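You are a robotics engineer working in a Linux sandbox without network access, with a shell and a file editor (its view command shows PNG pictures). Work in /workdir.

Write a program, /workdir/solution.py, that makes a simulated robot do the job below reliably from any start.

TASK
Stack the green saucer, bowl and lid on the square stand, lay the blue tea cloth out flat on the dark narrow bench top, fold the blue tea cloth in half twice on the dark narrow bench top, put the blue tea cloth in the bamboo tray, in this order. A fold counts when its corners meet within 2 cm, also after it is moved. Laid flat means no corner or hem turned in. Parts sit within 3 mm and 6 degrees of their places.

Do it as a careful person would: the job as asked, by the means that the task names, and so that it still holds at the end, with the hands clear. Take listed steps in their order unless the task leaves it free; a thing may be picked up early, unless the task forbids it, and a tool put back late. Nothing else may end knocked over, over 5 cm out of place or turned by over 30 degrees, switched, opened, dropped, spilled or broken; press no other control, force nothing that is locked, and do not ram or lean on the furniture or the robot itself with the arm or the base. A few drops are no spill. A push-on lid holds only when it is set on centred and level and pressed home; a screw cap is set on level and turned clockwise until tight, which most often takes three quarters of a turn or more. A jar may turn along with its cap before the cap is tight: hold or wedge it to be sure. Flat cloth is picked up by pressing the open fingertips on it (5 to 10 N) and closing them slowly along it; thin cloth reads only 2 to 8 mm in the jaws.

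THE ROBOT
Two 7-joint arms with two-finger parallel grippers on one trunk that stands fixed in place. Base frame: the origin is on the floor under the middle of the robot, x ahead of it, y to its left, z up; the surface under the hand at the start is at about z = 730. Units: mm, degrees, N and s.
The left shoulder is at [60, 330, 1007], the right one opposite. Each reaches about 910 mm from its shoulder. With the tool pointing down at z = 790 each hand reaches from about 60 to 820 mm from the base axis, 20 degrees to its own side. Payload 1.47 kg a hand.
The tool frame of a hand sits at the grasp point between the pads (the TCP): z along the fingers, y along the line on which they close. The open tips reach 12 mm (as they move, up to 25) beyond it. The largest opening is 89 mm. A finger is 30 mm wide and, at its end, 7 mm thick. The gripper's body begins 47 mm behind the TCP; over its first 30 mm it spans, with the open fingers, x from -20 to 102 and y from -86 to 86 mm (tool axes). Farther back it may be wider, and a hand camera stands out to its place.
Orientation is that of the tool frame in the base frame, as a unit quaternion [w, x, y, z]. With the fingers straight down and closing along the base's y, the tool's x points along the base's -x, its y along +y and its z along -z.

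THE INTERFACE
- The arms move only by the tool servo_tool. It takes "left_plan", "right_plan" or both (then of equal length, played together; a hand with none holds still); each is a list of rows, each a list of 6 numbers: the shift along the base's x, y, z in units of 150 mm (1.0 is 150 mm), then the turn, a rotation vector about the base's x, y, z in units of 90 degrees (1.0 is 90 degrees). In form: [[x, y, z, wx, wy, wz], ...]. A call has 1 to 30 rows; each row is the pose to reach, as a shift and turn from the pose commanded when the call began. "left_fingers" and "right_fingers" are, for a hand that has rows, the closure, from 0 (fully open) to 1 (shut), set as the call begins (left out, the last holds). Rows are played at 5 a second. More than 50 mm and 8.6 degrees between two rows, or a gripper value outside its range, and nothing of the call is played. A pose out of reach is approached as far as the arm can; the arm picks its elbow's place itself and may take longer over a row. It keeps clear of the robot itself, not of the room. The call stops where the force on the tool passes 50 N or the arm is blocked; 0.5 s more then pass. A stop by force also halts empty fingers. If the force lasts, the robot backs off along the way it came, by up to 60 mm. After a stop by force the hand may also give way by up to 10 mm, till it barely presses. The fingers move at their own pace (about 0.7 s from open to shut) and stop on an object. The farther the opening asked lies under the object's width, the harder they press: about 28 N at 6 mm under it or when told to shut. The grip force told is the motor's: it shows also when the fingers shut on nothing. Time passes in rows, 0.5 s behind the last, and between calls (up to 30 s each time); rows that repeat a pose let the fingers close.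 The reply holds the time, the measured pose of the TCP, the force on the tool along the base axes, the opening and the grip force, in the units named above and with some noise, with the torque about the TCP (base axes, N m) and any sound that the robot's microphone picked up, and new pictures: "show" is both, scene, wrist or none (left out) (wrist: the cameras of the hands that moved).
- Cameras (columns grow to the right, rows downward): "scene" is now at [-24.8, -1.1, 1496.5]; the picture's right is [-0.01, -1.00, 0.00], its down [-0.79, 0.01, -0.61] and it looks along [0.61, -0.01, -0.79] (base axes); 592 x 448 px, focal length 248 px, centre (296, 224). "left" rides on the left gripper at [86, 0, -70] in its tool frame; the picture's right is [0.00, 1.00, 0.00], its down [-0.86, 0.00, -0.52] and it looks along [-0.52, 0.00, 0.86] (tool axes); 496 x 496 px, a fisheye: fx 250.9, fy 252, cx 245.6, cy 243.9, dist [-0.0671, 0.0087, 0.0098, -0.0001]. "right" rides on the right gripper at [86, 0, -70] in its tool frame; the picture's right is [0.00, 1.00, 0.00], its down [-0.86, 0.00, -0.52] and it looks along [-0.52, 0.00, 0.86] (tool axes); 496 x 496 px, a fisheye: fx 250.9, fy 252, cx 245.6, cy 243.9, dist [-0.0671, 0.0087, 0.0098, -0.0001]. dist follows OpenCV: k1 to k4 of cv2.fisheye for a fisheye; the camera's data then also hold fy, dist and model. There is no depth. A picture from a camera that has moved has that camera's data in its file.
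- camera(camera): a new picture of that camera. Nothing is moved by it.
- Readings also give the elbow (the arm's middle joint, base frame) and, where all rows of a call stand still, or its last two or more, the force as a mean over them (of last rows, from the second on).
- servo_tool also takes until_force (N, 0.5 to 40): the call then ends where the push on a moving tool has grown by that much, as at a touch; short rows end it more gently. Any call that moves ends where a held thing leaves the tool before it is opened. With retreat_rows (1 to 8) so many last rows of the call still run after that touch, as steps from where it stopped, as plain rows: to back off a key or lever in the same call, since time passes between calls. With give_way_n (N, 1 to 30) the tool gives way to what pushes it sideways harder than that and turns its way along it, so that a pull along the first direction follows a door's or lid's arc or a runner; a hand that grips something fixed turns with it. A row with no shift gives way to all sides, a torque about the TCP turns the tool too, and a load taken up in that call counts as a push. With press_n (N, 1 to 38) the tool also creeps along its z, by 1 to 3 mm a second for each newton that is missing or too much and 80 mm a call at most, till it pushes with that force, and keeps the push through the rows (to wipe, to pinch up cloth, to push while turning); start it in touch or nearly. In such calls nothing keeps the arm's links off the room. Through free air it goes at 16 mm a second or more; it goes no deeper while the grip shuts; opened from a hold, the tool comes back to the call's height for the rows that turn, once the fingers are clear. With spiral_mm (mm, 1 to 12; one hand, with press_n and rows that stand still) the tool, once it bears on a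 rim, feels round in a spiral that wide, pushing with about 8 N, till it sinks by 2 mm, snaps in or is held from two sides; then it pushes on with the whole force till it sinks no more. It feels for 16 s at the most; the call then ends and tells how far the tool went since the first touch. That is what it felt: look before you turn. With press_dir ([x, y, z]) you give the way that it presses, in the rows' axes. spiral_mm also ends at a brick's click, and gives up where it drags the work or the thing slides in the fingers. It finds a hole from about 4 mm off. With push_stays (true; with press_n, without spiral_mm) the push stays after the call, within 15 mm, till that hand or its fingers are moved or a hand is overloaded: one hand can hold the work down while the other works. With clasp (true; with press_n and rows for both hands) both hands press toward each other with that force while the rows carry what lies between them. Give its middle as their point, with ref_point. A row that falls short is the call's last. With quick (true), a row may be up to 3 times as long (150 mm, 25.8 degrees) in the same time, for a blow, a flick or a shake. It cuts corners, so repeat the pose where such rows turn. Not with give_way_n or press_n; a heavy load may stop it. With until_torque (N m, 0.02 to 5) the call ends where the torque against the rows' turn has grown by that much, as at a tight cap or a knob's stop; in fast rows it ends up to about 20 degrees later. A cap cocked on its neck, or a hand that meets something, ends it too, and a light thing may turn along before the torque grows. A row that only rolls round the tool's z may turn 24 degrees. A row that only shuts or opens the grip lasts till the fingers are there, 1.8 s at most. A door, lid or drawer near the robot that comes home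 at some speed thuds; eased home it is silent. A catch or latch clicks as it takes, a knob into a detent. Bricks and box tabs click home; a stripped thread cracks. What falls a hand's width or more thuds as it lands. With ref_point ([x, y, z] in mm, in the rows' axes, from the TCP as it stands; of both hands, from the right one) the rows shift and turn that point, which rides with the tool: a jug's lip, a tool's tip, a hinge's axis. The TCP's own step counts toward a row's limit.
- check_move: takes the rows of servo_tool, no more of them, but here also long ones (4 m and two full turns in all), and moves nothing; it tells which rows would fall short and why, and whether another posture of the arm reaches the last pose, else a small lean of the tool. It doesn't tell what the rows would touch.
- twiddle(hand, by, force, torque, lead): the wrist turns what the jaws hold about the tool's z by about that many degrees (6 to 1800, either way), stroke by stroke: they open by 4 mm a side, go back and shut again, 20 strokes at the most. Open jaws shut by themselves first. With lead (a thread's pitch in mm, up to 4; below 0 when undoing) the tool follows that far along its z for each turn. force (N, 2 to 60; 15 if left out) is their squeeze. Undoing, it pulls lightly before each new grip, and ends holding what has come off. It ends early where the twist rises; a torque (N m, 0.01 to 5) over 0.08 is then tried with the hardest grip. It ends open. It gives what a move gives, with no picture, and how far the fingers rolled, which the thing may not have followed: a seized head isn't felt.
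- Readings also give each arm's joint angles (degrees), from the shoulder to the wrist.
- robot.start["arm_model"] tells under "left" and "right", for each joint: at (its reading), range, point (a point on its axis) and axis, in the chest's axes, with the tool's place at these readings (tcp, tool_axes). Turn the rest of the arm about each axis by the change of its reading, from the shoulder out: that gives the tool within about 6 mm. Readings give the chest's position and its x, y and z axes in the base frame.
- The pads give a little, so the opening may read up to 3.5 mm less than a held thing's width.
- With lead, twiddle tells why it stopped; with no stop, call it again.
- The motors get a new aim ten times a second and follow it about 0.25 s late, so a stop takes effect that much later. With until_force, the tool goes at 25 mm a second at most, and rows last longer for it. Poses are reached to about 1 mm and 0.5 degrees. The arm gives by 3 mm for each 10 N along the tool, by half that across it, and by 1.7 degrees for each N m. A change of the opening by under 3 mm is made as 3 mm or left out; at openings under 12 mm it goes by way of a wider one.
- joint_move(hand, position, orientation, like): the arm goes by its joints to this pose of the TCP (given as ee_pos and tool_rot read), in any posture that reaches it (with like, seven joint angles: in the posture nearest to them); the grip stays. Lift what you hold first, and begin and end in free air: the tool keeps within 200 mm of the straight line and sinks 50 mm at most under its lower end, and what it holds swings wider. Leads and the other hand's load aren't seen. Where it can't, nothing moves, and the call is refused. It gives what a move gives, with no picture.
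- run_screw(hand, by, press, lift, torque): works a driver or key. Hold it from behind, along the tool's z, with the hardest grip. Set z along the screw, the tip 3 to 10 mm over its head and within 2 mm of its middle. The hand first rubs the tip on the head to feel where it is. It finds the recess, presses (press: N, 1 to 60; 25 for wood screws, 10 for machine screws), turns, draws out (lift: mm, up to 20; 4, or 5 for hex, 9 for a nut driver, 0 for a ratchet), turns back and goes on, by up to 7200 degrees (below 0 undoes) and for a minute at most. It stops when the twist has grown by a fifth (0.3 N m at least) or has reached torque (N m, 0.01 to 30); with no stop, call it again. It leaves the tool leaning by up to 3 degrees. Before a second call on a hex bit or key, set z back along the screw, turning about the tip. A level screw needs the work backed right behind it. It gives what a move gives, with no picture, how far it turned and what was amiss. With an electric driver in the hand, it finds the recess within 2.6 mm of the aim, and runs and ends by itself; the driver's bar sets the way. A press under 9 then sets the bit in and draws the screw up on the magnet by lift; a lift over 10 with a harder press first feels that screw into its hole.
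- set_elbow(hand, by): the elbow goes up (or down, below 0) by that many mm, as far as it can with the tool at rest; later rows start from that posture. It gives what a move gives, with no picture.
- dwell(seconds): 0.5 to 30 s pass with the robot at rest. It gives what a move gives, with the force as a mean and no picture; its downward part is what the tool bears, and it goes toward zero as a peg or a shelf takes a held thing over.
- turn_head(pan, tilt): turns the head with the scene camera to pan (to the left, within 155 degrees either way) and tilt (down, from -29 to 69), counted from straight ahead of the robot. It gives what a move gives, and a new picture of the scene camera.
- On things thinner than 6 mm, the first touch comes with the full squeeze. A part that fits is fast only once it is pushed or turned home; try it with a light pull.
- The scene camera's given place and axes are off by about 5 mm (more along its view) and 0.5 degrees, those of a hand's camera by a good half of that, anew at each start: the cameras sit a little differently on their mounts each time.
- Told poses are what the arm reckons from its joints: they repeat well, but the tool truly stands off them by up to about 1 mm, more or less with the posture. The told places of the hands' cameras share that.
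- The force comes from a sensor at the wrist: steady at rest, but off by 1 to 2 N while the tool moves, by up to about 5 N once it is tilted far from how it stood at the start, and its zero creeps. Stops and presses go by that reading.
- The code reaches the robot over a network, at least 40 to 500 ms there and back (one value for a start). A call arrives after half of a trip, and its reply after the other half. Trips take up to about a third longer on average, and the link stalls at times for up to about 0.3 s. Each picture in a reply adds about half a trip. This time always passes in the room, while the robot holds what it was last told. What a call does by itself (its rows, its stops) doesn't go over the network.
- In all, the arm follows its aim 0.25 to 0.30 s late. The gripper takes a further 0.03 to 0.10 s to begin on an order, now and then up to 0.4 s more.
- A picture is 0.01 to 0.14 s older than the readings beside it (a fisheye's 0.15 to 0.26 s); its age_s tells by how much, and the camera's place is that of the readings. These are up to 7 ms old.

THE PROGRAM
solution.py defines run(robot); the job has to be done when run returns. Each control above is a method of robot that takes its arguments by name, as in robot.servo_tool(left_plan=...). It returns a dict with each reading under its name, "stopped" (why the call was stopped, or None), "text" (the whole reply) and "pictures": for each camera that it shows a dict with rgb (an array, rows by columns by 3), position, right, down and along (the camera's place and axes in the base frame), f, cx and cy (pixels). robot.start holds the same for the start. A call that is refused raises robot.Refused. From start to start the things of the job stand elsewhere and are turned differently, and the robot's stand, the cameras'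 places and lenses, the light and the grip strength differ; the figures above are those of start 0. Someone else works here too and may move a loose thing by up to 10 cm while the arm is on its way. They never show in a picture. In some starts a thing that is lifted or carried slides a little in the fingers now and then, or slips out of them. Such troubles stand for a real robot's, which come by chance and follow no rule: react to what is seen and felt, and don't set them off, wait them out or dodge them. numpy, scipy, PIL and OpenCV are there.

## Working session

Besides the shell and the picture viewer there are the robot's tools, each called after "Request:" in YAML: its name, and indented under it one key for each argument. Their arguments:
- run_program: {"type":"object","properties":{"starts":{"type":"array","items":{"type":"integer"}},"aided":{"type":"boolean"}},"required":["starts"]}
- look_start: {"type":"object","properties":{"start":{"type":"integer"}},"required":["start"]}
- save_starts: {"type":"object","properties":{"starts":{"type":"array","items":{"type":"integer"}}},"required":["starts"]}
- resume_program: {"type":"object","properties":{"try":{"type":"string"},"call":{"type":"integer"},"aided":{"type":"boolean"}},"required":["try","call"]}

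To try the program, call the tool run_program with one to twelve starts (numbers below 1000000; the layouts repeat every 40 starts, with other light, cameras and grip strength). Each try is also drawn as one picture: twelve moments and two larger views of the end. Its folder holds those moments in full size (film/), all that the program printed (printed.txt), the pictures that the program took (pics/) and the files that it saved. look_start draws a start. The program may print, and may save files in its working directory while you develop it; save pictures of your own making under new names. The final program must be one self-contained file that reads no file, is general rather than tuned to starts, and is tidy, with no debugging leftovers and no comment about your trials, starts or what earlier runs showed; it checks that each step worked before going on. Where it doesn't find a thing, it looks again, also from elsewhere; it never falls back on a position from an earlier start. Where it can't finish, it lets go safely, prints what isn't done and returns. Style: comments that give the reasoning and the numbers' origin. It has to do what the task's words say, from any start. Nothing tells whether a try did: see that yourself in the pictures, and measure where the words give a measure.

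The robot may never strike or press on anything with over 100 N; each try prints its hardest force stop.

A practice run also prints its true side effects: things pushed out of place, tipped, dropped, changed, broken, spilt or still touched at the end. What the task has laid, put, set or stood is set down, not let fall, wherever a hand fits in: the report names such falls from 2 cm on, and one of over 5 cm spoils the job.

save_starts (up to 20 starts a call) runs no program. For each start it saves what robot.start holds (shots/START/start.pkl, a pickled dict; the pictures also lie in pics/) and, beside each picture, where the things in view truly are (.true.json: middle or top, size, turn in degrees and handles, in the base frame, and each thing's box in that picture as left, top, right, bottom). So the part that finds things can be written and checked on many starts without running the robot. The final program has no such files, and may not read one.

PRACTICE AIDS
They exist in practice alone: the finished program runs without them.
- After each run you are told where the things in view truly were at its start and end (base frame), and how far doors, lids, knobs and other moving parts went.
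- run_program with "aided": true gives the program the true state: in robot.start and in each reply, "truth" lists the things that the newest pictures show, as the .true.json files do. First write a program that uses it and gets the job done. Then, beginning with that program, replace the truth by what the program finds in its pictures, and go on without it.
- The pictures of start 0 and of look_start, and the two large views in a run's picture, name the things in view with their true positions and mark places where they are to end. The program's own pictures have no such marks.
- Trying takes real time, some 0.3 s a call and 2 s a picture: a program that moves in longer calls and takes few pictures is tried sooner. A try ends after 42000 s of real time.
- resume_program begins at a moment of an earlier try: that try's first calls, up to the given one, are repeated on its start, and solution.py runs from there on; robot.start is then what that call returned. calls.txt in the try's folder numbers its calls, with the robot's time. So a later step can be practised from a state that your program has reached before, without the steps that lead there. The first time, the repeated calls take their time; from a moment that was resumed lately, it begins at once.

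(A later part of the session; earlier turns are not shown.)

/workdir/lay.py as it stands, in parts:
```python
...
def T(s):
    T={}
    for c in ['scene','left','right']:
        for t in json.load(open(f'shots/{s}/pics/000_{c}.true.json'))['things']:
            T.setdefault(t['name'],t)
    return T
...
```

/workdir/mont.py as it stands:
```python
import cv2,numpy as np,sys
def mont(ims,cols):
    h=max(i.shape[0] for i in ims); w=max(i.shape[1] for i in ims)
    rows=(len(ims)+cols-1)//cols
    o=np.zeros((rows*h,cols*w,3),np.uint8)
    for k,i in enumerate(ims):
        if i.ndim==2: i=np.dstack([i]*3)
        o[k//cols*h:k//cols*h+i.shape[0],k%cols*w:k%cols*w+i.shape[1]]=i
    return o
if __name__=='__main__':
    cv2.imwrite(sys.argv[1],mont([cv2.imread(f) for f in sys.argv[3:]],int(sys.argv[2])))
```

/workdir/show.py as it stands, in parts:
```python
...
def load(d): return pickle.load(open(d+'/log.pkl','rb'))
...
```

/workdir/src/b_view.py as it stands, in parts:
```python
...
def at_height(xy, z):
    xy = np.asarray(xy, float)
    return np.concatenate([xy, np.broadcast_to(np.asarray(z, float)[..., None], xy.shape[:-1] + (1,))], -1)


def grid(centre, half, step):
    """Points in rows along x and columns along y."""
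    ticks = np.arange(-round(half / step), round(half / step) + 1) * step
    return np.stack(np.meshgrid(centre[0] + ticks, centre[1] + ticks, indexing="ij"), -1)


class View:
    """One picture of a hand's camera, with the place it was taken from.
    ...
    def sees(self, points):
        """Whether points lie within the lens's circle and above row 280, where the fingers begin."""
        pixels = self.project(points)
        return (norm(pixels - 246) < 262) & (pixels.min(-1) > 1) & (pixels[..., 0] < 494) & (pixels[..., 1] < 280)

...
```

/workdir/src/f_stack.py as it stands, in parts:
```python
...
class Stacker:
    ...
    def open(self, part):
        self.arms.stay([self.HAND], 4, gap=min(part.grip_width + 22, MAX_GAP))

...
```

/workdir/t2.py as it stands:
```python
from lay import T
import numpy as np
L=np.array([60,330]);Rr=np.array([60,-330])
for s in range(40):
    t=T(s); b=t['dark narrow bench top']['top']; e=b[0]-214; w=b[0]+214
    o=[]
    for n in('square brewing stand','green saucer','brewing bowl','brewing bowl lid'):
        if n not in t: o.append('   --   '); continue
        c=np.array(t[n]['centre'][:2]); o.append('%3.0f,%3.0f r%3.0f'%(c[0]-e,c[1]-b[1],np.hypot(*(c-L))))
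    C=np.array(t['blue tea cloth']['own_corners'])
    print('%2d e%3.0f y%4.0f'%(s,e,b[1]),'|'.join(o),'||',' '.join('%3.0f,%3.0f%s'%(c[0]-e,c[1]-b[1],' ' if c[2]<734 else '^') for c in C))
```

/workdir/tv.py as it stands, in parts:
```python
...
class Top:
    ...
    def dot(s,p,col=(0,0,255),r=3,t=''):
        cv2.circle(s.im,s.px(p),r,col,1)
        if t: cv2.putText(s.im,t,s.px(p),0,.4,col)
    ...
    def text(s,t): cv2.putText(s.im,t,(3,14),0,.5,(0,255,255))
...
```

```bash
cd /workdir && cat src/f_stack.py src/z_log.py dev/c2.py dev/c5.py tv.py t10.py
```

```text
# ---------------------------------------------------------------- stacking

class Stacker:
    """Stacks the parts with the left hand, on whose side they stand."""

    HAND = "left"
    CENTRED = 2.4       # of the 3 mm allowed; the rest is left for the measurement's error
    LEVEL = 4.0         # of the 6 degrees allowed
    PAST = 68.0         # with the TCP so far past the stand's middle, the camera sees it beside the held part

    def __init__(self, bench):
        self.bench = bench
        self.arms = bench.arms
        self.stacked = []
        self.in_hand = None     # the held part's foot in the tool frame
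        self.grip = None        # the pose at which it was gripped

    def holds(self, part):
        return abs(self.arms.gap(self.HAND) - part.grip_width) < 4.5

    @staticmethod
    def gripping(part, place, yaw, lean):
        """The pose at which the hand holds a part whose foot is at `place`."""
        p = pose(place, place[2] + part.grip_height, yaw, lean)
        p[:3] += TIP * axes_of(p)[:, 2]
        return p

    def carrying(self, foot, yaw):
        """The pose that brings the held part's foot to this place. Only want of reach tilts it."""
        turn = yaw - self.grip[3]
        lean = self.grip[4:] @ [unit(turn), unit(turn + 90)]
        p = within_reach(self.HAND, pose(foot, foot[2], yaw, lean))
        p[:3] += foot - (tcp_of(p) + axes_of(p) @ self.in_hand)
        return p

    def pick_up(self, part):
        """Grip the part where it is seen from just above. Returns whether it is held."""
        bench, arms, hand = self.bench, self.arms, self.HAND
        place, opening = bench.parts[part], min(part.grip_width + 22, MAX_GAP)
        # The part stays level only if the hand keeps its lean, so lean enough for both ends of the way.
        lean = max((lean_to_reach(hand, p[:2], 790) for p in (place, bench.stand.place)), key=norm)
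        # A lean about the line of the jaws keeps them at one height.
        liked = bearing(lean) + 15 if norm(lean) > 2 else 90
        yaw = bench.best_yaw(hand, lambda yaw: [self.gripping(part, place, yaw, lean)], liked, gap=opening, ignore=part)
        bench.travel(hand, raised(self.gripping(part, place, yaw, lean), 75), gap=opening)
        view = bench.picture(hand)
        seen, support = view.fit(part.outline, place, 12)
        if support < 0.6:
            seen, _, support = view.fit_tilted(part.outline, place)
        dev_pick(part, seen, support)  # DEV
        if support < 0.5:
            return False
        bench.parts[part] = seen
        self.grip = self.gripping(part, seen, yaw, lean)
        self.in_hand = (seen - tcp_of(self.grip)) @ axes_of(self.grip)
        arms.go(hand, raised(self.grip, 38))
        if not arms.go(hand, self.grip, step=10, until_force=8):
            # It may have been moved while the hand came down.
            now, _, support = bench.picture(hand).fit_tilted(part.outline, seen)
            if support > 0.4 and norm((now - seen)[:2]) < 8:
                # 6 mm under its width is the full grip; shut further, empty fingers would grow down into the bench.
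                arms.stay([hand], 4, gap=max(part.grip_width - 9, 12))
                if self.holds(part):
                    return True
        self.let_go(part)
        return False

    def open(self, part):
        self.arms.stay([self.HAND], 4, gap=min(part.grip_width + 22, MAX_GAP))

    def let_go(self, part):
        self.open(part)
        self.arms.go(self.HAND, within_reach(self.HAND, raised(self.arms.at[self.HAND], 60)))

    def clearance(self, part, start, end):
        """The lowest height of the held part's foot that clears all that stands along a way."""
        way = np.linspace(start[:2], end[:2], 30)
        things = [(self.bench.stand.place, STAND_WIDTH / np.sqrt(2), STAND_HEIGHT)] + [
            (place, other.radius, other.height) for other, place in self.bench.parts.items() if other is not part]
        return 12 + max([BENCH_Z] + [place[2] + height for place, radius, height in things
                                     if norm(way - place[:2]).min() < radius + part.radius + 30])

    def carry(self, part, xy, liked):
        """Bring the held part over a place, as low as each leg of the way allows: if it slips, it falls little."""
        bench, hand = self.bench, self.HAND
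        start = self.arms.at[hand][:2]
        z = self.clearance(part, xy, xy)
        yaw = bench.best_yaw(hand, lambda yaw: [self.carrying(np.append(xy, z), yaw)], liked,
                             gap=part.grip_width, ignore=part)
        way = np.linspace(start, xy, 20)
        last_low = [p for p in way[1:] if self.clearance(part, start, p) < z - 20][-1:]
        for p in last_low:
            target = self.carrying(np.append(p, self.clearance(part, start, p)), self.arms.at[hand][3])
            if bench.room(hand, target, part.grip_width, part) > 10:
                bench.travel(hand, target, z=target[2], step=25)
        if self.holds(part):
            z = self.clearance(part, self.arms.at[hand], xy)
            target = self.carrying(np.append(xy, z), yaw)
            bench.travel(hand, target, z=target[2], step=25)
        return z, yaw

    def lower(self, part, foot, yaw):
        """Lower the held part until it touches. Returns how far above `foot` that was."""
        self.arms.go(self.HAND, self.carrying(foot + [0, 0, 11], yaw), step=20, hold=1)
        self.arms.go(self.HAND, self.carrying(foot - [0, 0, 8], yaw), step=1.2, until_force=3)
        self.bench.parts[part] = foot
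        return self.arms.at[self.HAND][2] - self.carrying(foot, yaw)[2]

    def sees_stand(self, view):
        """Whether the stand is about where it was; notes its exact place."""
        stand = self.bench.stand
        place, support = view.fit(square(STAND_WIDTH, stand.yaw, STAND_HEIGHT), stand.place, 9)
        if support > 0.25 and not self.stacked:
            # The bare recess is a sharper mark than the sides.
            place = max((place, support), view.fit(stand_outline(stand.yaw), place, 2), key=lambda fit: fit[1])[0]
        dev_stand(place, support)  # DEV
        if support > 0.25:
            self.follow_stand(Square(place, stand.yaw))
        return support > 0.25

    def follow_stand(self, stand):
        for part in self.stacked:
            self.bench.parts[part] = self.bench.parts[part] + stand.place - self.bench.stand.place
        self.bench.stand = stand

    def under(self):
        """The places on which the next part has to be centred: the stand and the part below."""
        return [self.bench.stand.place] + [self.bench.parts[part] for part in self.stacked[-1:]]

    def set_down(self, part, spare_place):
        """Put the held part on its seat. Returns whether it sank into it."""
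        bench, arms, hand = self.bench, self.arms, self.HAND
        for _ in range(3):
            z, yaw = self.carry(part, bench.stand.place[:2] + self.PAST * unit(90), 90)
            if not self.holds(part):
                return False
            view = bench.picture(hand)
            if self.sees_stand(view):
                break
            self.follow_stand(bench.search(hand, "stand", lambda view: find_stand(view, bench.wall), bench.stand.place))
        else:
            raise Failed("the stand could not be made out from close by")

        # The part may have slid in the fingers. Measured in one picture with its seat, the camera's errors cancel.
        now = arms.measured(hand)
        foot, tilt, support = view.fit_tilted(part.outline, tcp_of(now) + axes_of(now) @ self.in_hand)
        dev_hand(part, foot, tilt, support, yaw, (foot - tcp_of(now)) @ axes_of(now) - self.in_hand)  # DEV
        if support > 0.45:
            self.in_hand = (foot - tcp_of(now)) @ axes_of(now) + [part.lip, 0, 0]
            if tilt > self.LEVEL + 1:
                # The grip keeps a tilt; on the bare bench the part rights itself.
                self.lower(part, spare_place, self.carry(part, spare_place[:2], yaw)[1])
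                return False

        seat = np.append(np.mean(self.under(), axis=0)[:2], BENCH_Z + part.seat)
        arms.go(hand, self.carrying(np.append(seat[:2], z), yaw), step=20)
        if not self.holds(part):
            return False
        high = self.lower(part, seat, yaw)
        dprint('   down %.1f' % high)  # DEV
        if high < 3:
            return True
        # It bears on the rim of its 5 mm deep recess, which has 1.5 mm of play: circle lightly till it drops in.
        radii = np.concatenate([np.linspace(1, 3, 12), np.linspace(3, 0, 6)])
        arms.go(hand, *[arms.at[hand] + [*(r * unit(60 * i)), 0, 0, 0, 0] for i, r in enumerate(radii)], press_n=2.5)
        self.open(part)
        bench.parts[part], tilt, support = bench.picture(hand).fit_tilted(part.outline, seat)
        dprint('   tilt %.1f %.2f' % (tilt, support))  # DEV
        return support > 0.4 and tilt < self.LEVEL

    def centred(self, part):
        """Whether the part sits in the middle, seen from straight above where heights don't distort."""
        bench = self.bench
        view = bench.look(self.HAND, bench.stand.place, 850, 90, ahead=0)
        if not self.sees_stand(view):
            return False
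        place, support = view.fit(part.outline, bench.stand.place + [0, 0, part.seat], 8)
        dprint('   check', np.round(place - bench.stand.place, 1), round(support, 2))  # DEV
        bench.parts[part] = place
        return support > 0.5 and all(norm((place - other)[:2]) < self.CENTRED for other in self.under())

    def stack(self, part):
        bench, spare_place = self.bench, None
        for _ in range(8):
            if self.pick_up(part):
                if spare_place is None:
                    spare_place = np.append(bench.parts[part][:2], BENCH_Z)
                seated = self.set_down(part, spare_place)
                self.let_go(part)
                if seated and self.centred(part):
                    self.stacked.append(part)
                    return
            bench.parts[part] = bench.search_part(part)
        raise Failed(f"the {part.name} could not be centred on the stand")


# ================= development only =================
import pickle, time as _time
LOG = []
def truth(rep):
    t = rep.get('truth') or []
    if isinstance(t, dict): t = t.get('things', t)
    return {x['name']: x for x in t}
TRUE = {}
class Spy:
    def __init__(s, robot):
        s._r = robot; s.start = robot.start; s.Refused = robot.Refused; s.n = 0; s.state = dict(robot.start)
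        TRUE.update(truth(robot.start))
    def __getattr__(s, name):
        f = getattr(s._r, name)
        def g(**kw):
            rep = f(**kw); s.n += 1
            s.state.update({k: v for k, v in rep.items() if k != 'pictures'})
            TRUE.update(truth(rep))
            bad = [l for l in rep.get('text', '').split('\n') if 'out of reach' in l]
            if name != 'check_move' and (rep.get('stopped') or bad) and 'as was asked' not in str(rep.get('stopped')): dprint('   [%d] %s' % (s.n, str(rep.get('stopped') or bad[0])[:170]))
            if rep.get('pictures'):
                LOG.append(dict(n=s.n, tag=TAG[0], pictures=rep['pictures'], truth=truth(rep), state={k: v for k, v in s.state.items() if k.startswith(('left_', 'right_', 'clock'))}))
            return rep
        return g
TAG = ['']
def save_log(): pickle.dump(LOG, open('log.pkl', 'wb'))
NAME={'green saucer':'green saucer','bowl':'brewing bowl','lid':'brewing bowl lid'}
def _tr(part):
    t=TRUE.get(NAME[part.name]); return t and np.array(t['centre'],float)-[0,0,part.height/2]
def dev_pick(part,seen,support):
    t=_tr(part)
    if t is not None and (support<.6 or norm(seen-t)>2.5): dprint('   hover err',np.round(seen-t,1),'%.2f'%support)
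_ST=[0]
def dev_stand(place,support):
    t=TRUE.get('square brewing stand')
    if t: _ST[0]=place[:2]-t['centre'][:2]
    if support<.35 or norm(np.atleast_1d(_ST[0]))>2: dprint('   stand err',np.round(_ST[0],1),'%.2f'%support)
def dev_hand(part,foot,tilt,support,yaw,slid):
    t=_tr(part); o=''
    if t is not None:
        e=foot-t; e[:2]-=_ST[0]; o='rel err along %.1f across %.1f z %.1f'%(e[:2]@unit(yaw),e[:2]@unit(yaw+90),e[2])
    dprint('   HAND',part.name,o,'tilt %.1f %.2f'%(tilt,support),'slid',np.round(slid,1))

_DF=[None]
def dprint(*a):
    if _DF[0] is None: _DF[0]=open('dev.txt','w')
    print(*a,file=_DF[0],flush=True)
np.set_printoptions(precision=1,suppress=True,linewidth=200)
def run(robot):
    t0=_time.time()
    robot=Spy(robot)
    try:
        B=Bench(robot); TAG[0]='survey'; B.survey()
        dprint('offset',B.offset,'wall',B.wall-TRUE['dark narrow bench top']['top'][0]-214,'t',round(robot.state['clock']))
        S=Stacker(B)
        for part,n in zip(PARTS,('green saucer','brewing bowl','brewing bowl lid')):
            TAG[0]=part.name; S.stack(part)
            t=TRUE[n]; dprint(part.name,'TRUE off',np.subtract(t['centre'],TRUE['square brewing stand']['centre'])[:2],t['tilt'],t['foot_top_z'],'t',round(robot.state['clock']))
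        B.park('left')
        TAG[0]='heap'
        B.look('right',(B.wall-200,B.tray.place[1]+250),940,-270)
        c=np.array(TRUE['blue tea cloth']['centre'][:2])
        B.look('right',c,900,-270); B.look('right',c,900,-90)
    except Failed as e: print('FAILED',e)
    finally:
        save_log(); print(robot.n,'calls',len(LOG),'pics',round(_time.time()-t0))
def run(robot):
    robot=Spy(robot)
    B=Bench(robot); TAG[0]='survey'
    B.search_part=lambda p: None
    B.survey(); B.parts={}
    B.park('left'); TAG[0]='heap'
    B.look('right',(B.wall-200,B.tray.place[1]+250),940,-270)
    c=np.array(TRUE['blue tea cloth']['centre'][:2])
    B.look('right',c,900,-270); B.look('right',c,900,-90)
    pickle.dump(dict(offset=B.offset,wall=B.wall),open('cal.pkl','wb')); save_log()
import sys,glob,pickle,cv2,numpy as np,time
from mont import mont
from show import load
for f in sorted(glob.glob('src/[a-y]_*.py')): exec(open(f).read())
np.set_printoptions(precision=1,suppress=True,linewidth=200)
dprint=print
def pic(e): return list(e['pictures'].values())[0]
class Top:
    def __init__(s,v,c,half,step=1.,z=731.,gain=1.3):
        s.P=at_height(grid(c,half,step),z); s.step=step
        pix=v.project(s.P).astype(np.float32); rgb=cv2.remap(v.rgb,pix[...,0],pix[...,1],cv2.INTER_LINEAR)
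        s.im=np.ascontiguousarray(np.clip(rgb*gain,0,255).astype(np.uint8)[::-1,::-1,::-1])
    def px(s,p):
        c=(np.asarray(p)[:2]-s.P[0,0,:2])/s.step; n=s.P.shape[0]-1
        return (int(round(n-c[1])),int(round(n-c[0])))
    def dot(s,p,col=(0,0,255),r=3,t=''):
        cv2.circle(s.im,s.px(p),r,col,1)
        if t: cv2.putText(s.im,t,s.px(p),0,.4,col)
    def line(s,a,b,col=(0,255,0)): cv2.line(s.im,s.px(a),s.px(b),col,1)
    def text(s,t): cv2.putText(s.im,t,(3,14),0,.5,(0,255,255))
def gray(a,lo=0,hi=1): return np.ascontiguousarray(np.clip((a*1.-lo)/(hi-lo)*255,0,255).astype(np.uint8)[::-1,::-1])
def offset_of(L,hand):
    name,ol=('square brewing stand',stand_outline) if hand=='left' else ('bamboo tray',tray_outline)
    vs=[e for e in L if e['tag']=='survey' and hand in e['pictures'] and name in e['truth']]
    vs=[e for e in vs if e['state'][hand+'_ee_pos'][2]<940][:2]
    S=vs[0]['truth'][name]; near=np.r_[S['centre'][:2],730.]
    views=[View(pic(e)) for e in vs]; fits=[v.fit(ol(S['yaw']),near,10,9)[0]-near for v in views]
    return np.linalg.lstsq(np.vstack([np.c_[np.eye(3)[:,:2],-v.axes.T] for v in views]),np.concatenate(fits),rcond=None)[0][2:]
from tv import *
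ims=[]
for d in ['027_start0','027_start14','030_start27','030_start32','031_start46','031_start47']:
    L=load('runs/'+d); off=offset_of(L,'right')
    for e in [e for e in L if e['tag']=='heap'][1:]:
        c=e['truth']['blue tea cloth']; t=Top(View(pic(e),off),c['centre'],155,.8); t.text(d)
        for i,p in enumerate(c['own_corners']): t.dot(p,t=str(i)+('^%d'%(p[2]-730) if p[2]>734 else ''))
        ims.append(t.im)
cv2.imwrite('v/a.png',mont(ims,4))
```

```bash
cd /workdir && cat dev/base0.py dev/e8.py dev/e10.py dev/e12.py dev/e19.py; cat mk.sh show.py; python t2.py | head -50
```

```text
import numpy as np, cv2, pickle, time
from scipy.spatial.transform import Rotation as Rot

R0 = np.diag([-1.0, 1.0, -1.0])
def rz(d): return Rot.from_euler('z', d, degrees=True).as_matrix()
def ry(d): return Rot.from_euler('y', d, degrees=True).as_matrix()
def rx(d): return Rot.from_euler('x', d, degrees=True).as_matrix()
def q2m(q): return Rot.from_quat([q[1], q[2], q[3], q[0]]).as_matrix()
def m2q(m):
    x, y, z, w = Rot.from_matrix(m).as_quat(); return [w, x, y, z]
def down(yaw=0, lean=0): return rz(yaw) @ ry(lean) @ R0

class Bot:
    def __init__(s, robot):
        s.r = robot; s.last = robot.start; s.n = 0; s.log = []
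        s.cmd = {h: s.pose(h) for h in ('left', 'right')}
    def pose(s, h): return np.array(s.last[h + '_ee_pos'], float), q2m(s.last[h + '_tool_rot'])
    def force(s, h): return np.array(s.last[h + '_contact_force'])
    def gap(s, h): return s.last[h + '_finger_gap']
    def joints(s, h): return s.last[h + '_joint angles']
    def note(s, rep, tag=''):
        s.last = {**s.last, **rep}
        s.log.append((tag, {k: v for k, v in rep.items()}))
        return rep
    def save(s, name='log.pkl'): pickle.dump(s.log, open(name, 'wb'))
    def path(s, ways, step=40, astep=8, fingers=None, hold=0, tag='', **kw):
        """ways: hand -> list of (pos, R)"""
        n = len(next(iter(ways.values())))
        cur = {h: s.cmd[h] for h in ways}; rows = {h: [] for h in ways}
        for i in range(n):
            tg = {h: (np.array(ways[h][i][0], float), cur[h][1] if ways[h][i][1] is None else ways[h][i][1]) for h in ways}
            rv = {h: Rot.from_matrix(tg[h][1] @ cur[h][1].T).as_rotvec() for h in ways}
            k = max(1, *[int(np.ceil(max(np.linalg.norm(tg[h][0] - cur[h][0]) / step, np.degrees(np.linalg.norm(rv[h])) / astep))) for h in ways])
            for j in range(1, k + 1):
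                for h in ways:
                    rows[h].append((cur[h][0] + (tg[h][0] - cur[h][0]) * j / k, Rot.from_rotvec(rv[h] * j / k).as_matrix() @ cur[h][1]))
            cur = tg
        for h in ways: rows[h] += [rows[h][-1]] * hold
        N = len(next(iter(rows.values()))); i = 0
        show = kw.pop('show', None)
        while i < N:
            m = min(30, N - i)
            # keep each call's whole turn well under half a turn
            for h in ways:
                for j in range(m):
                    if np.degrees(Rot.from_matrix(rows[h][i + j][1] @ s.cmd[h][1].T).magnitude()) > 150: m = min(m, j); break
            a = dict(kw)
            for h in ways:
                p0, r0 = s.cmd[h]
                a[h + '_plan'] = [[*((p - p0) / 150).tolist(), *(Rot.from_matrix(r @ r0.T).as_rotvec() / (np.pi / 2)).tolist()] for p, r in rows[h][i:i + m]]
                if fingers and h in fingers and i == 0: a[h + '_fingers'] = float(fingers[h])
            if show and i + m >= N: a['show'] = show
            rep = s.note(s.r.servo_tool(**a), tag)
            for h in ways: s.cmd[h] = rows[h][i + m - 1]
            short = [l for l in rep['text'].split('\n') if 'out of reach' in l]
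            if short: print(tag, short)
            if rep['stopped'] or 'press_n' in kw or short:
                if rep['stopped']: print('stopped', tag, rep['stopped'])
                for h in ways: s.cmd[h] = s.pose(h)
                if rep['stopped'] or short: break
            i += m
        return rep
    def go(s, h, p, R=None, fingers=None, **kw):
        return s.path({h: [(p, R)]}, fingers=None if fingers is None else {h: fingers}, **kw)
    def jm(s, h, p, R, like=None):
        a = dict(hand=h, position=list(map(float, p)), orientation=list(map(float, m2q(R))))
        if like is not None: a['like'] = list(map(float, like))
        rep = s.note(s.r.joint_move(**a), 'jm')
        s.cmd[h] = s.pose(h)
        return rep
    def cam(s, c, tag=''):
        return s.note(s.r.camera(camera=c), tag)
def truth(rep):
    t = rep.get('truth')
    if isinstance(t, dict): t = t.get('things', t)
    return {x['name']: x for x in t}

def brief(r, h):
    keep = ('clock', h + '_ee_pos', h + '_contact', h + '_finger', h + '_mean')
    std = ('left_', 'right_', 'chest', 'head', 'left joints', 'right joints')
    return ' | '.join(l for l in r['text'].split('\n') if l.startswith(keep) or not l.startswith(std))
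def cloth(r):
    c = truth(r).get('blue tea cloth')
    return c and {k: c[k] for k in c if k not in ('name', 'box')}
TIP = 25.0
def tp(p, R): return (np.array(p, float) - TIP * R[:, 2], R)
def sync(b):
    for h in b.cmd: b.cmd[h] = b.pose(h)

def spread(r):
    c=cloth(r)
    if not c: return None
    C=np.array(c['own_corners']); return [round(float(np.linalg.norm(C[i]-C[j]))) for i,j in ((0,3),(1,2),(0,1),(3,2),(0,2),(1,3))]
def S(r,h='right',tag=''):
    c=cloth(r)
    p=r.get(h+'_ee_pos',[0,0,0])
    print(tag,'t%.0f'%r.get('clock',0),[round(v) for v in p],'F',r.get(h+'_contact_force'),'gap',r.get(h+'_finger_gap'),r.get(h+'_finger_force'),c and [[round(v) for v in q] for q in c['own_corners']],c and c['lies_open'],spread(r))
def pinch(b,h,xy,yaw,op,F=10,steps=(36,14),up=8,z=730,show=None):
    r=b.path({h:[tp([*xy,z+90],down(yaw)),tp([*xy,z+8],down(yaw))]},fingers={h:1-op/89},hold=1)
    r=b.path({h:[b.cmd[h]]},hold=4,press_n=F); S(r,h)
    for g in steps:
        r=b.path({h:[b.cmd[h]]},hold=2,press_n=F,fingers={h:1-g/89}); S(r,h)
    p=b.pose(h)[0]
    r=b.go(h,p+[0,0,up],hold=1); sync(b)
    r=b.go(h,b.pose(h)[0],hold=5,fingers=1,show=show); S(r,h)
    return r
def run(robot):
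    b = Bot(robot)
    t0=time.time()
    w=106
    sg={'left':1,'right':-1}
    def B(r): return brief(r,'left')+'\n'+brief(r,'right')+'\n'+str(cloth(r))
    def both(pts, **kw):
        return b.path({h: [([x, sg[h]*(w+d)+0, z], down(0)) for x,d,z in pts] for h in sg}, **kw)
    r=both([(300,0,1040),(205,0,1040)], step=25, hold=2, show='both', fingers={h:1 for h in sg}); print(B(r))
    r=both([(205,0,960)], step=25, hold=1, show='both'); print(B(r))
    r=both([(300,0,870),(400,0,790),(440,0,770),(480,0,759)], step=20, hold=1); print(B(r))
    r=both([(480,d,759) for d in (4,8,12,20,28,36,44)], fingers={'left':0.75,'right':0.75}); print(B(r))
    r=both([(480,44,800),(400,44,900)], step=35, hold=1); print(cloth(r))
    r=b.path({h:[([420,170*sg[h],900],down(sg[h]*60*k)) for k in (1,2,3)] for h in sg},astep=8.4,hold=1,show='both'); print(B(r))
    print(time.time()-t0)
    b.save()
def run(robot):
    b = Bot(robot)
    t0=time.time()
    C=np.array(cloth(robot.start)['own_corners'])[:,:2]
    nr,nl,fl,fr=C
    op=36; inset=17; lean=35
    yaw={'left':90,'right':-270}
    sg={'left':1,'right':-1}
    pick={'left':(fl+nl)/2+[0,-inset],'right':(fr+nr)/2+[0,inset]}
    def both(f, **kw): return b.path({h: f(h) for h in yaw}, **kw)
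    def B(r): return brief(r,'left')+'\n'+brief(r,'right')+'\n'+str(cloth(r))
    r=both(lambda h:[tp([*pick[h],830],down(yaw[h])),tp([*pick[h],737],down(yaw[h]))],fingers={h:1-op/89 for h in yaw},hold=1); print(B(r))
    r=both(lambda h:[b.cmd[h]],hold=4,press_n=7); print(B(r))
    r=both(lambda h:[b.cmd[h]],hold=4,press_n=7,fingers={h:1 for h in yaw},show='wrist'); print(B(r))
    r=both(lambda h:[tp([*(pick[h]),750],down(yaw[h]))],step=10,hold=1); print(B(r)); sync(b)
    r=both(lambda h:[tp([*(pick[h]),890],down(yaw[h]))],step=20,hold=2,show='both'); print(B(r))
    def pts(P): return lambda h:[tp([x,pick[h][1],z],ry(l)@down(yaw[h])) for x,z,l in P]
    r=both(pts([(190,890,0),(190,820,0)]),step=20,hold=1,show='scene'); print(B(r))
    r=both(pts([(250,785,0),(310,760,lean/2),(375,742,lean)]),step=20,hold=1,show='both'); print(B(r))
    r=both(pts([(375,742,lean)]),hold=2,fingers={h:.7 for h in yaw},show='wrist'); print(B(r))
    r=both(pts([(400,775,lean),(330,860,0)]),hold=1,show='both'); print(B(r))
    b.save()
    print(time.time()-t0)
def run(robot):
    b = Bot(robot)
    r=b.go('left',[380,350,1000])
    mid=np.array([MX,2.]); op=OP; F=FF; lean=35
    h='right'
    r=b.path({h:[tp([*mid,860],down(-225)),tp([*mid,830],down(-180)),tp([*mid,735],down(-180))]},fingers={h:1-op/89},hold=1)
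    r=b.path({h:[b.cmd[h]]},hold=4,press_n=F); S(r)
    for g in STEPS:
        r=b.path({h:[b.cmd[h]]},hold=2,press_n=F,fingers={h:1-g/89}); S(r)
    p=b.pose(h)[0]
    r=b.go(h,p+[0,0,UP],hold=1); S(r); sync(b)
    r=b.go(h,b.pose(h)[0],hold=5,fingers=1,show='wrist'); S(r)
    r=b.path({h:[tp([*mid,900],down(-180))]},step=20,hold=2,show='wrist'); S(r)
    r=b.path({h:[tp([*mid,900],down(-90))]},step=20,hold=0)
    def pts(P): return {h:[tp([x,mid[1],z],ry(l)@down(-90)) for x,z,l in P]}
    r=b.path(pts([(190,900,0),(190,810,0)]),step=20,hold=1); S(r)
    r=b.path(pts([(250,780,0),(310,760,lean/2),(365,744,lean)]),step=20,hold=1); S(r)
    r=b.path(pts([(365,744,lean)]),hold=2,fingers={h:.7})
    r=b.path(pts([(395,780,lean),(320,880,0)]),hold=1,show='wrist'); S(r)
MX=305;OP=60;FF=10;STEPS=[36,14];UP=8
def run(robot):
    b = Bot(robot); h='right'
    yaw=-180; c=np.array([388-13,Y]);
    b.path({h:[tp([350,10,860],down(-180))]})
    pinch(b,h,c,yaw,OP,steps=STEPS,up=5)
    r=b.path({h:[tp([*c+[8,0],740],down(yaw))]},step=15,hold=1,show='wrist'); S(r)
    X=397+Y-12
    r=b.path({h:[tp([415,Y-15,740],down(-210)),tp([X+20,-45,740],down(-240)),tp([X+4,-90,740],down(-270)),tp([X,-125,742],down(-270))]},step=15,hold=1); S(r)
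    r=b.path({h:[tp([X,-155,754],down(-270)),tp([X,-200,754],down(-270))]},step=12,hold=1,show='wrist'); S(r)
    r=b.path({h:[tp([X,-250,748],down(-270))]},step=12,hold=1); S(r)
    r=b.path({h:[tp([X,-322,742],down(-270))]},step=12,hold=1); S(r)
    r=b.path({h:[b.cmd[h]]},hold=3,fingers={h:1-14/89})
    r=b.path({h:[b.cmd[h]]},hold=4,press_n=6); S(r)
    for g in (OP+4,):
        r=b.path({h:[b.cmd[h]]},hold=3,press_n=6,fingers={h:1-g/89}); S(r,h)
    r=b.path({h:[tp([397,-322,800],down(-270)),tp([397,-250,880],down(-270))]},step=25,hold=1,show='wrist'); S(r)
OP=42;STEPS=(27,14);Y=8
#!/bin/bash
cat src/[a-y]_*.py src/z_log.py dev/$1.py > solution.py; python3 -m py_compile solution.py
import sys,pickle,cv2,glob,numpy as np
from mont import mont
def load(d): return pickle.load(open(d+'/log.pkl','rb'))
if __name__=='__main__':
    d=sys.argv[1]; L=load(d); sc=float(sys.argv[3]) if len(sys.argv)>3 else .7
    idx=eval(sys.argv[4]) if len(sys.argv)>4 else range(len(L))
    ims=[]
    for i in idx:
        for c,p in L[i]['pictures'].items():
            im=cv2.resize(np.ascontiguousarray(p['rgb'][:,:,::-1]),None,fx=sc,fy=sc,interpolation=cv2.INTER_AREA)
            cv2.putText(im,f"{i} {L[i]['tag']}",(3,14),0,.5,(0,255,255)); ims.append(im)
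    cv2.imwrite('v/a.png',mont(ims,int(sys.argv[2])))
 0 e410 y-265 275,556 r626|269,714 r630| 68,672 r425|106,515 r463 || 262,274  264,379  345,412  289,188 
 1 e210 y-265 272,496 r433|333,653 r486|128,579 r278|110,460 r293 || 184,235  170,332  273,365  214,145 
 2 e410 y-215 262,499 r614|317,674 r679|128,639 r487| 92,384 r470 || 300,218  281,335  423,304  344,156 
 3 e210 y-265 290,478 r455|345,624 r496|112,463 r293|133,676 r294 || 286,250  278,364  355,398  326,180 
 4 e310 y-265 266,535 r519|354,672 r609|104,663 r360| 38,556 r291 || 212,223  196,341  341,345  235,155 
 5 e310 y-265 254,506 r512|213,677 r470| 86,663 r343| 62,541 r317 || 216,219  203,339  304,356  258,130 
 6 e410 y-265 211,535 r564|199,693 r558| 56,635 r408| 67,423 r451 || 204,287  199,404  226,371^ 269,229 
 7 e310 y-265 251,538 r504|234,671 r490|127,689 r389| 64,511 r325 || 279,267  285,380  297,336^ 309,195 
 8 e310 y-265 167,503 r427|310,639 r562| 69,680 r330| 25,490 r294 || 208,201^ 192,318  229,295^ 249,146 
 9 e410 y-265 268,476 r629|314,639 r665|113,627 r464|112,479 r476 || 260,224  256,327  336,359  283,142 
10 e310 y-265 297,535 r550|276,714 r539| 73,653 r328|134,534 r389 || 211,239  158,323  264,359  251,152 
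11 e410 y-265 313,520 r667|309,706 r668|104,515 r461| 62,614 r412 || 308,200  281,310  374,331  335,123 
12 e410 y-265 218,483 r579|204,653 r557| 72,642 r425| 56,504 r416 || 181,224  193,340  288,251^ 245,144 
13 e410 y-165 222,476 r572|193,648 r564| 32,635 r407| 74,418 r431 || 293,213^ 280,331  396,343  338,157 
14 e210 y-265 240,500 r401|330,649 r483|131,650 r286| 70,514 r234 || 255,217  243,345  359,375^ 287,155 
15 e410 y-265 258,529 r612|175,675 r531| 67,649 r420|111,457 r481 || 233,291  205,397  264,432  271,206 
16 e310 y-215 299,488 r552|350,657 r610|143,683 r417| 73,582 r325 || 257,204  229,303  336,331  281,137 
17 e310 y-265 262,519 r518|294,692 r553| 95,645 r349| 73,414 r370 || 239,221  202,322  263,362  288,141 
18 e410 y-215 307,487 r660|273,638 r630|110,637 r469| 73,529 r423 || 214,228  231,338  346,340  257,147 
19 e360 y-215 167,485 r471|233,642 r542|112,652 r426| 27,552 r327 || 241,222  230,332  361,334  245,148 
20 e360 y-265 259,496 r568|307,660 r610|155,682 r463|105,420 r441 || 187,252  166,353  235,397  232,168 
21 e310 y-265 258,573 r508|259,732 r527| 75,659 r331| 60,392 r371 || 296,215  279,322  356,360  335,152 
22 e310 y-215 286,482 r540|240,653 r502| 80,583 r332| 82,352 r384 || 245,237  217,340  317,361  262,168 
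23 e310 y-215 261,526 r511|286,669 r550| 90,644 r354|102,358 r399 || 251,240  238,334  317,364  259,141 
24 e310 y-165 242,482 r492|214,609 r478| 89,377 r359| 67,690 r372 || 249,221^ 250,347  342,367  294,148 
25 e360 y-215 283,506 r584|291,651 r600|122,615 r428| 41,430 r360 || 181,225  177,336  287,373  244,150 
26 e310 y-265 217,502 r476|206,663 r461| 60,620 r311| 59,501 r323 || 307,224  278,309  340,355  350,128 
27 e510 y-265 216,464 r679|258,666 r712|112,623 r563| 59,499 r518 || 258,273  232,385  371,379  284,198 
28 e310 y-265 299,466 r564|272,639 r524| 49,682 r311| 46,482 r317 || 186,266  149,359  202,404  237,184 
29 e410 y-265 226,500 r584|281,653 r634| 72,672 r429| 63,470 r432 || 235,253  185,344  276,386  248,171 
30 e410 y-215 265,522 r615|172,658 r534| 24,651 r389|141,455 r499 || 274,269  245,381  318,432  341,204 
31 e410 y-265 211,509 r568|298,675 r653|157,660 r511| 67,520 r424 || 220,226  211,348  309,383  287,169 
32 e460 y-165  88,364 r505|211,620 r624| 64,675 r498| 62,578 r469 || 286,209  236,315  363,361  308,131 
33 e410 y-265 174,497 r533|276,647 r628| 62,642 r415| 36,524 r392 || 287,199  285,319  356,360  345,133 
34 e310 y-265 219,495 r480|356,695 r614|105,627 r356| 63,483 r332 || 187,232  225,345  316,363^ 199,157 
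35 e260 y-215 105,376 r349|245,610 r450| 78,689 r313|102,525 r303 || 313,210  288,307  364,353  350,120 
36 e310 y-265 214,478 r479|228,661 r483| 55,683 r317| 80,528 r337 || 261,221  222,336  347,377  298,148 
37 e360 y-265 278,505 r585|338,669 r642|125,660 r430| 28,668 r336 || 273,240  236,335  372,361  290,161 
38 e410 y-265 316,486 r675|373,651 r725|178,643 r530| 92,525 r448 || 272,214  219,327  296,374^ 335,175 
39 e410 y-165 285,513 r635|262,667 r636|117,586 r476|155,471 r506 || 239,221  186,303  226,377  304,165 
```

```bash
cd /workdir && python t10.py
```

```text
(no output)
```

View /workdir/v/a.png

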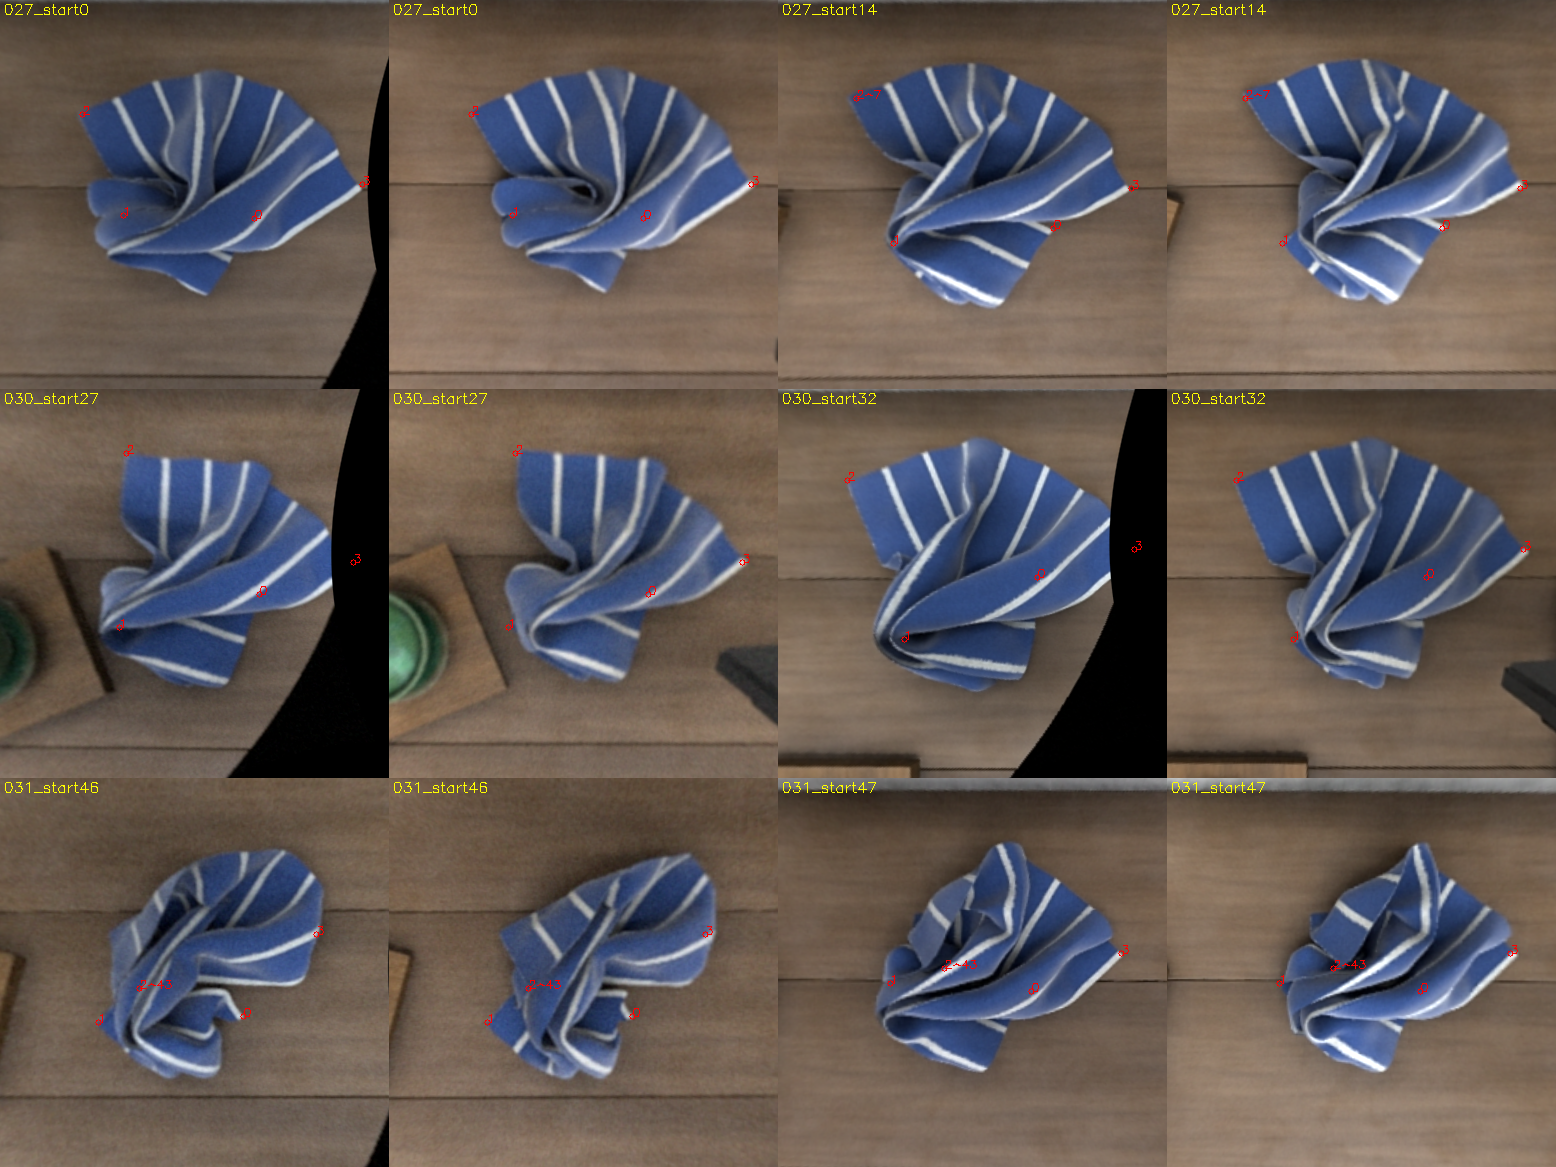

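```bash
cd /workdir && cat t2.py | head -30; ls shots/0 shots/0/pics; python - <<'E'
import json
d=json.load(open('/workdir/shots/0/pics/000_scene.true.json'))
for t in (d if isinstance(d,list) else d.get('things',d)): print({k:v for k,v in t.items() if k!='box'})
E
```

```text
from lay import T
import numpy as np
L=np.array([60,330]);Rr=np.array([60,-330])
for s in range(40):
    t=T(s); b=t['dark narrow bench top']['top']; e=b[0]-214; w=b[0]+214
    o=[]
    for n in('square brewing stand','green saucer','brewing bowl','brewing bowl lid'):
        if n not in t: o.append('   --   '); continue
        c=np.array(t[n]['centre'][:2]); o.append('%3.0f,%3.0f r%3.0f'%(c[0]-e,c[1]-b[1],np.hypot(*(c-L))))
    C=np.array(t['blue tea cloth']['own_corners'])
    print('%2d e%3.0f y%4.0f'%(s,e,b[1]),'|'.join(o),'||',' '.join('%3.0f,%3.0f%s'%(c[0]-e,c[1]-b[1],' ' if c[2]<734 else '^') for c in C))
shots/0:
pics
start.pkl

shots/0/pics:
000_left.json
000_left.png
000_left.true.json
000_right.json
000_right.png
000_right.true.json
000_scene.json
000_scene.png
000_scene.true.json
{'name': 'square brewing stand', 'centre': [685.0, 291.0, 737.0], 'size': [120.0, 120.0, 14.0], 'yaw': -162.0, 'tilt': 0, 'foot_top_z': [730.0, 744.0]}
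{'name': 'green saucer', 'centre': [679.0, 449.0, 739.0], 'size': [80.0, 78.0, 19.0], 'yaw': 128.0, 'tilt': 0, 'foot_top_z': [730.0, 749.0]}
{'name': 'brewing bowl', 'centre': [478.0, 407.0, 753.0], 'size': [72.0, 70.0, 47.0], 'yaw': 20.0, 'tilt': 0, 'foot_top_z': [730.0, 777.0]}
{'name': 'brewing bowl lid', 'centre': [516.0, 250.0, 743.0], 'size': [59.0, 59.0, 26.0], 'yaw': 66.0, 'tilt': 0, 'foot_top_z': [730.0, 756.0]}
{'name': 'blue tea cloth', 'centre': [691.0, 57.0, 746.0], 'corners': [[617.0, 42.0, 742.0], [699.0, -77.0, 731.0], [790.0, 30.0, 731.0], [755.0, 147.0, 731.0]], 'top_z': 783.0, 'own_corners': [[672.0, 9.0, 731.0], [674.0, 114.0, 731.0], [755.0, 147.0, 731.0], [699.0, -77.0, 731.0]], 'lies_open': 0.33}
{'name': 'dark narrow bench top', 'top': [624.0, -265.0, 730.0], 'size': [1450.0, 428.0], 'yaw': -90.0}
{'name': 'cloth tray', 'top': [600.0, -255.0, 735.0], 'size': [180.0, 180.0], 'yaw': -90.0}
{'name': 'bamboo tray', 'centre': [600.0, -255.0, 739.0], 'size': [190.0, 190.0, 18.0], 'yaw': -90.0, 'tilt': 0, 'foot_top_z': [730.0, 748.0]}
```

```bash
cd /workdir && cat > t11.py <<'E'
from tv import *
from lay import T
ims=[];o=[]
for s in range(40):
    t=T(s); st=pickle.load(open(f'shots/{s}/start.pkl','rb'))
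    b=t['dark narrow bench top']['top']; e=b[0]-214
    S=t['square brewing stand']; R=t['bamboo tray']
    def ext(q,w): return w/2*(abs(np.cos(np.radians(q['yaw'])))+abs(np.sin(np.radians(q['yaw']))))
    lo=R['centre'][1]+ext(R,190); hi=S['centre'][1]-ext(S,120)
    o.append('%d:e%d %d..%d=%d sx%d'%(s,e,lo,hi,hi-lo,S['centre'][0]-ext(S,120)-e))
    c=t['blue tea cloth']; best=None
    for h in('left','right'):
        v=View(st['pictures'][h]); q=v.sees(at_height(grid(c['centre'],110,20),731)).mean()
        if best is None or q>best[0]: best=q,v
    tp=Top(best[1],c['centre'],145,1.5); tp.text(str(s))
    for i,p in enumerate(c['own_corners']): tp.dot(p,t=str(i)+('^' if p[2]>734 else ''))
    ims.append(tp.im)
print(' | '.join(o))
cv2.imwrite('v/a.png',mont(ims,8))
E
python t11.py
```

```text
0:e410 -160..215=375 sx199 | 1:e210 -160..147=307 sx188 | 2:e410 -110..203=313 sx181 | 3:e210 -160..149=309 sx226 | 4:e310 -160..204=364 sx200 | 5:e310 -160..156=316 sx169 | 6:e410 -160..195=355 sx136 | 7:e310 -160..201=361 sx179 | 8:e310 -160..158=318 sx87 | 9:e410 -160..145=305 sx202 | 10:e310 -160..191=351 sx218 | 11:e410 -160..185=345 sx243 | 12:e410 -160..146=306 sx146 | 13:e410 -60..241=301 sx152 | 14:e210 -160..158=318 sx163 | 15:e410 -160..184=344 sx178 | 16:e310 -110..209=319 sx235 | 17:e310 -160..171=331 sx179 | 18:e410 -110..196=306 sx231 | 19:e360 -110..189=299 sx86 | 20:e360 -160..149=309 sx177 | 21:e310 -160..228=388 sx178 | 22:e310 -110..207=317 sx226 | 23:e310 -110..232=342 sx182 | 24:e310 -60..252=312 sx177 | 25:e360 -110..216=326 sx208 | 26:e310 -160..157=317 sx137 | 27:e510 -160..120=280 sx137 | 28:e310 -160..139=299 sx237 | 29:e410 -160..156=316 sx147 | 30:e410 -110..245=355 sx203 | 31:e410 -160..159=319 sx126 | 32:e460 -60..139=199 sx28 | 33:e410 -160..156=316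 sx98 | 34:e310 -160..164=324 sx153 | 35:e260 -110..82=192 sx26 | 36:e310 -160..145=305 sx146 | 37:e360 -160..163=323 sx201 | 38:e410 -160..147=307 sx242 | 39:e410 -60..281=341 sx218
```

View /workdir/v/a.png

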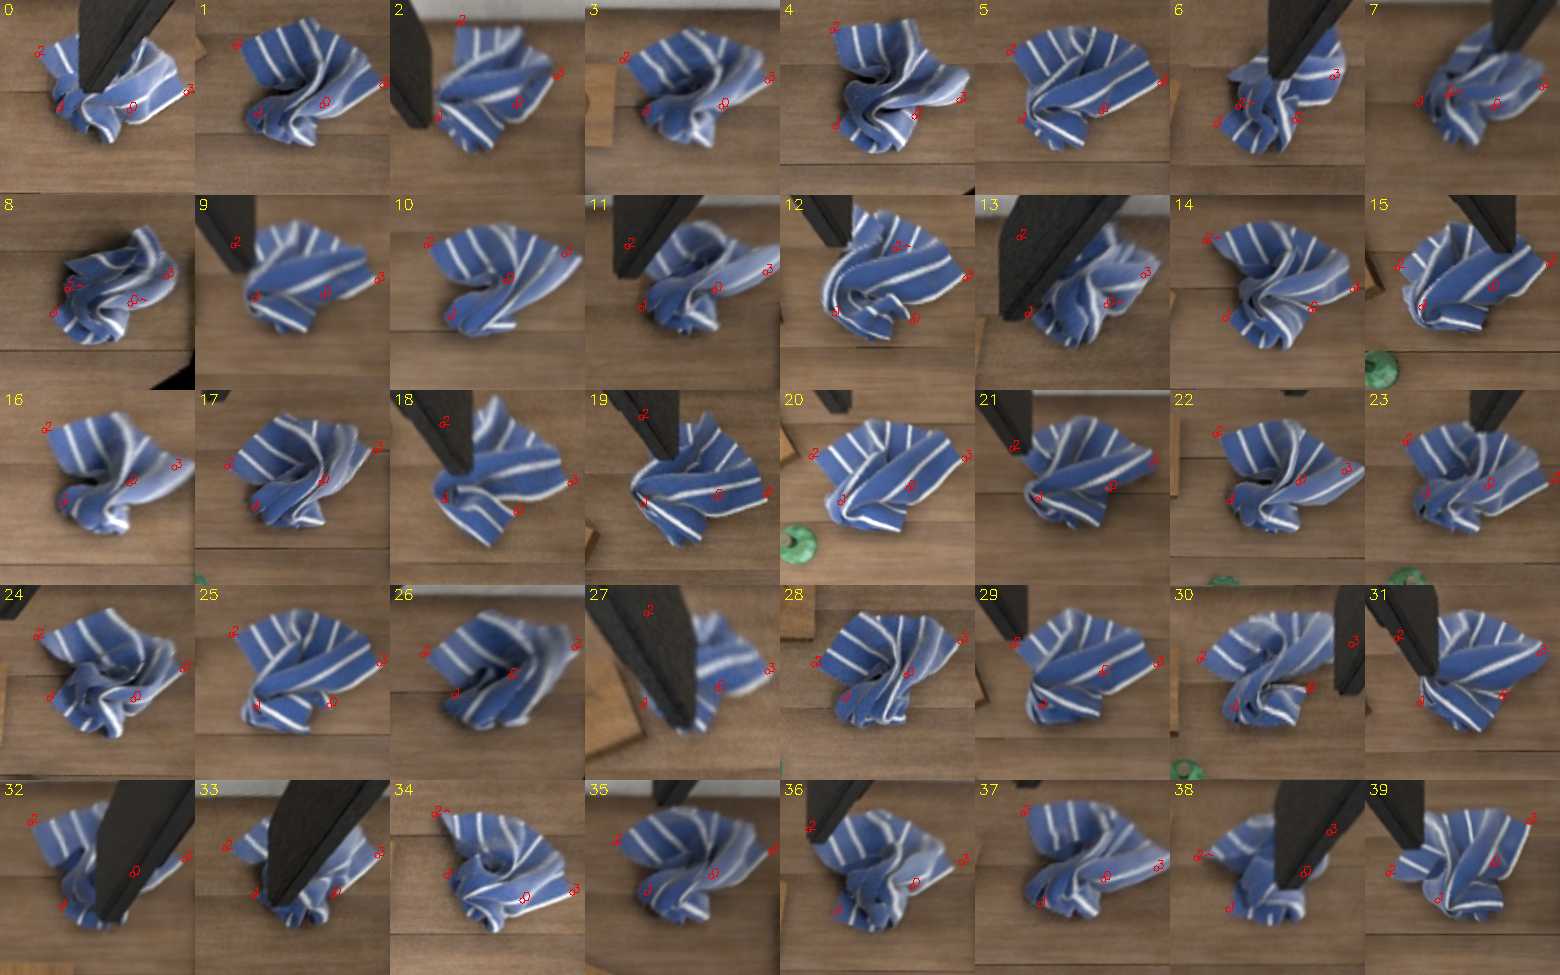

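```bash
cd /workdir && ls runs | tr '\n' ' '; cat > t12.py <<'E'
from tv import *
ims=[]
for d in sorted(glob.glob('runs/01[2-9]_start1')+glob.glob('runs/02[0-3]_start1')):
    try: L=load(d)
    except: continue
    es=[r for t,r in L if r.get('pictures') and 'right' in r['pictures']] if isinstance(L[0],tuple) else []
    if not es: continue
    r=es[-1]; t=r['truth']; t={x['name']:x for x in (t.get('things') if isinstance(t,dict) else t)}
    if 'blue tea cloth' not in t: continue
    c=t['blue tea cloth']; v=View(r['pictures']['right']); tp=Top(v,c['centre'],170,.9); tp.text(d[5:]+' %.2f'%c['lies_open'])
    for i,p in enumerate(c['own_corners']): tp.dot(p,t=str(i))
    ims.append(tp.im)
cv2.imwrite('v/a.png',mont(ims[:8],4))
E
python t12.py
```

```text
002_start1 004_start1 005_start1 006_start1 007_start1 008_start1 009_start1 010_start1 011_start1 012_start1 013_start1 014_start1 015_start1 016_start1 017_start1 018_start1 019_start1 020_start1 021_start1 022_start1 023_start1 024_start1 025_start1 026_start0 026_start14 027_start0 027_start14 027_start27 027_start38 028_start41 029_start45 030_start12 030_start14 030_start2 030_start27 030_start3 030_start32 030_start34 030_start38 030_start4 030_start6 030_start7 030_start8 031_start46 031_start47 
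```

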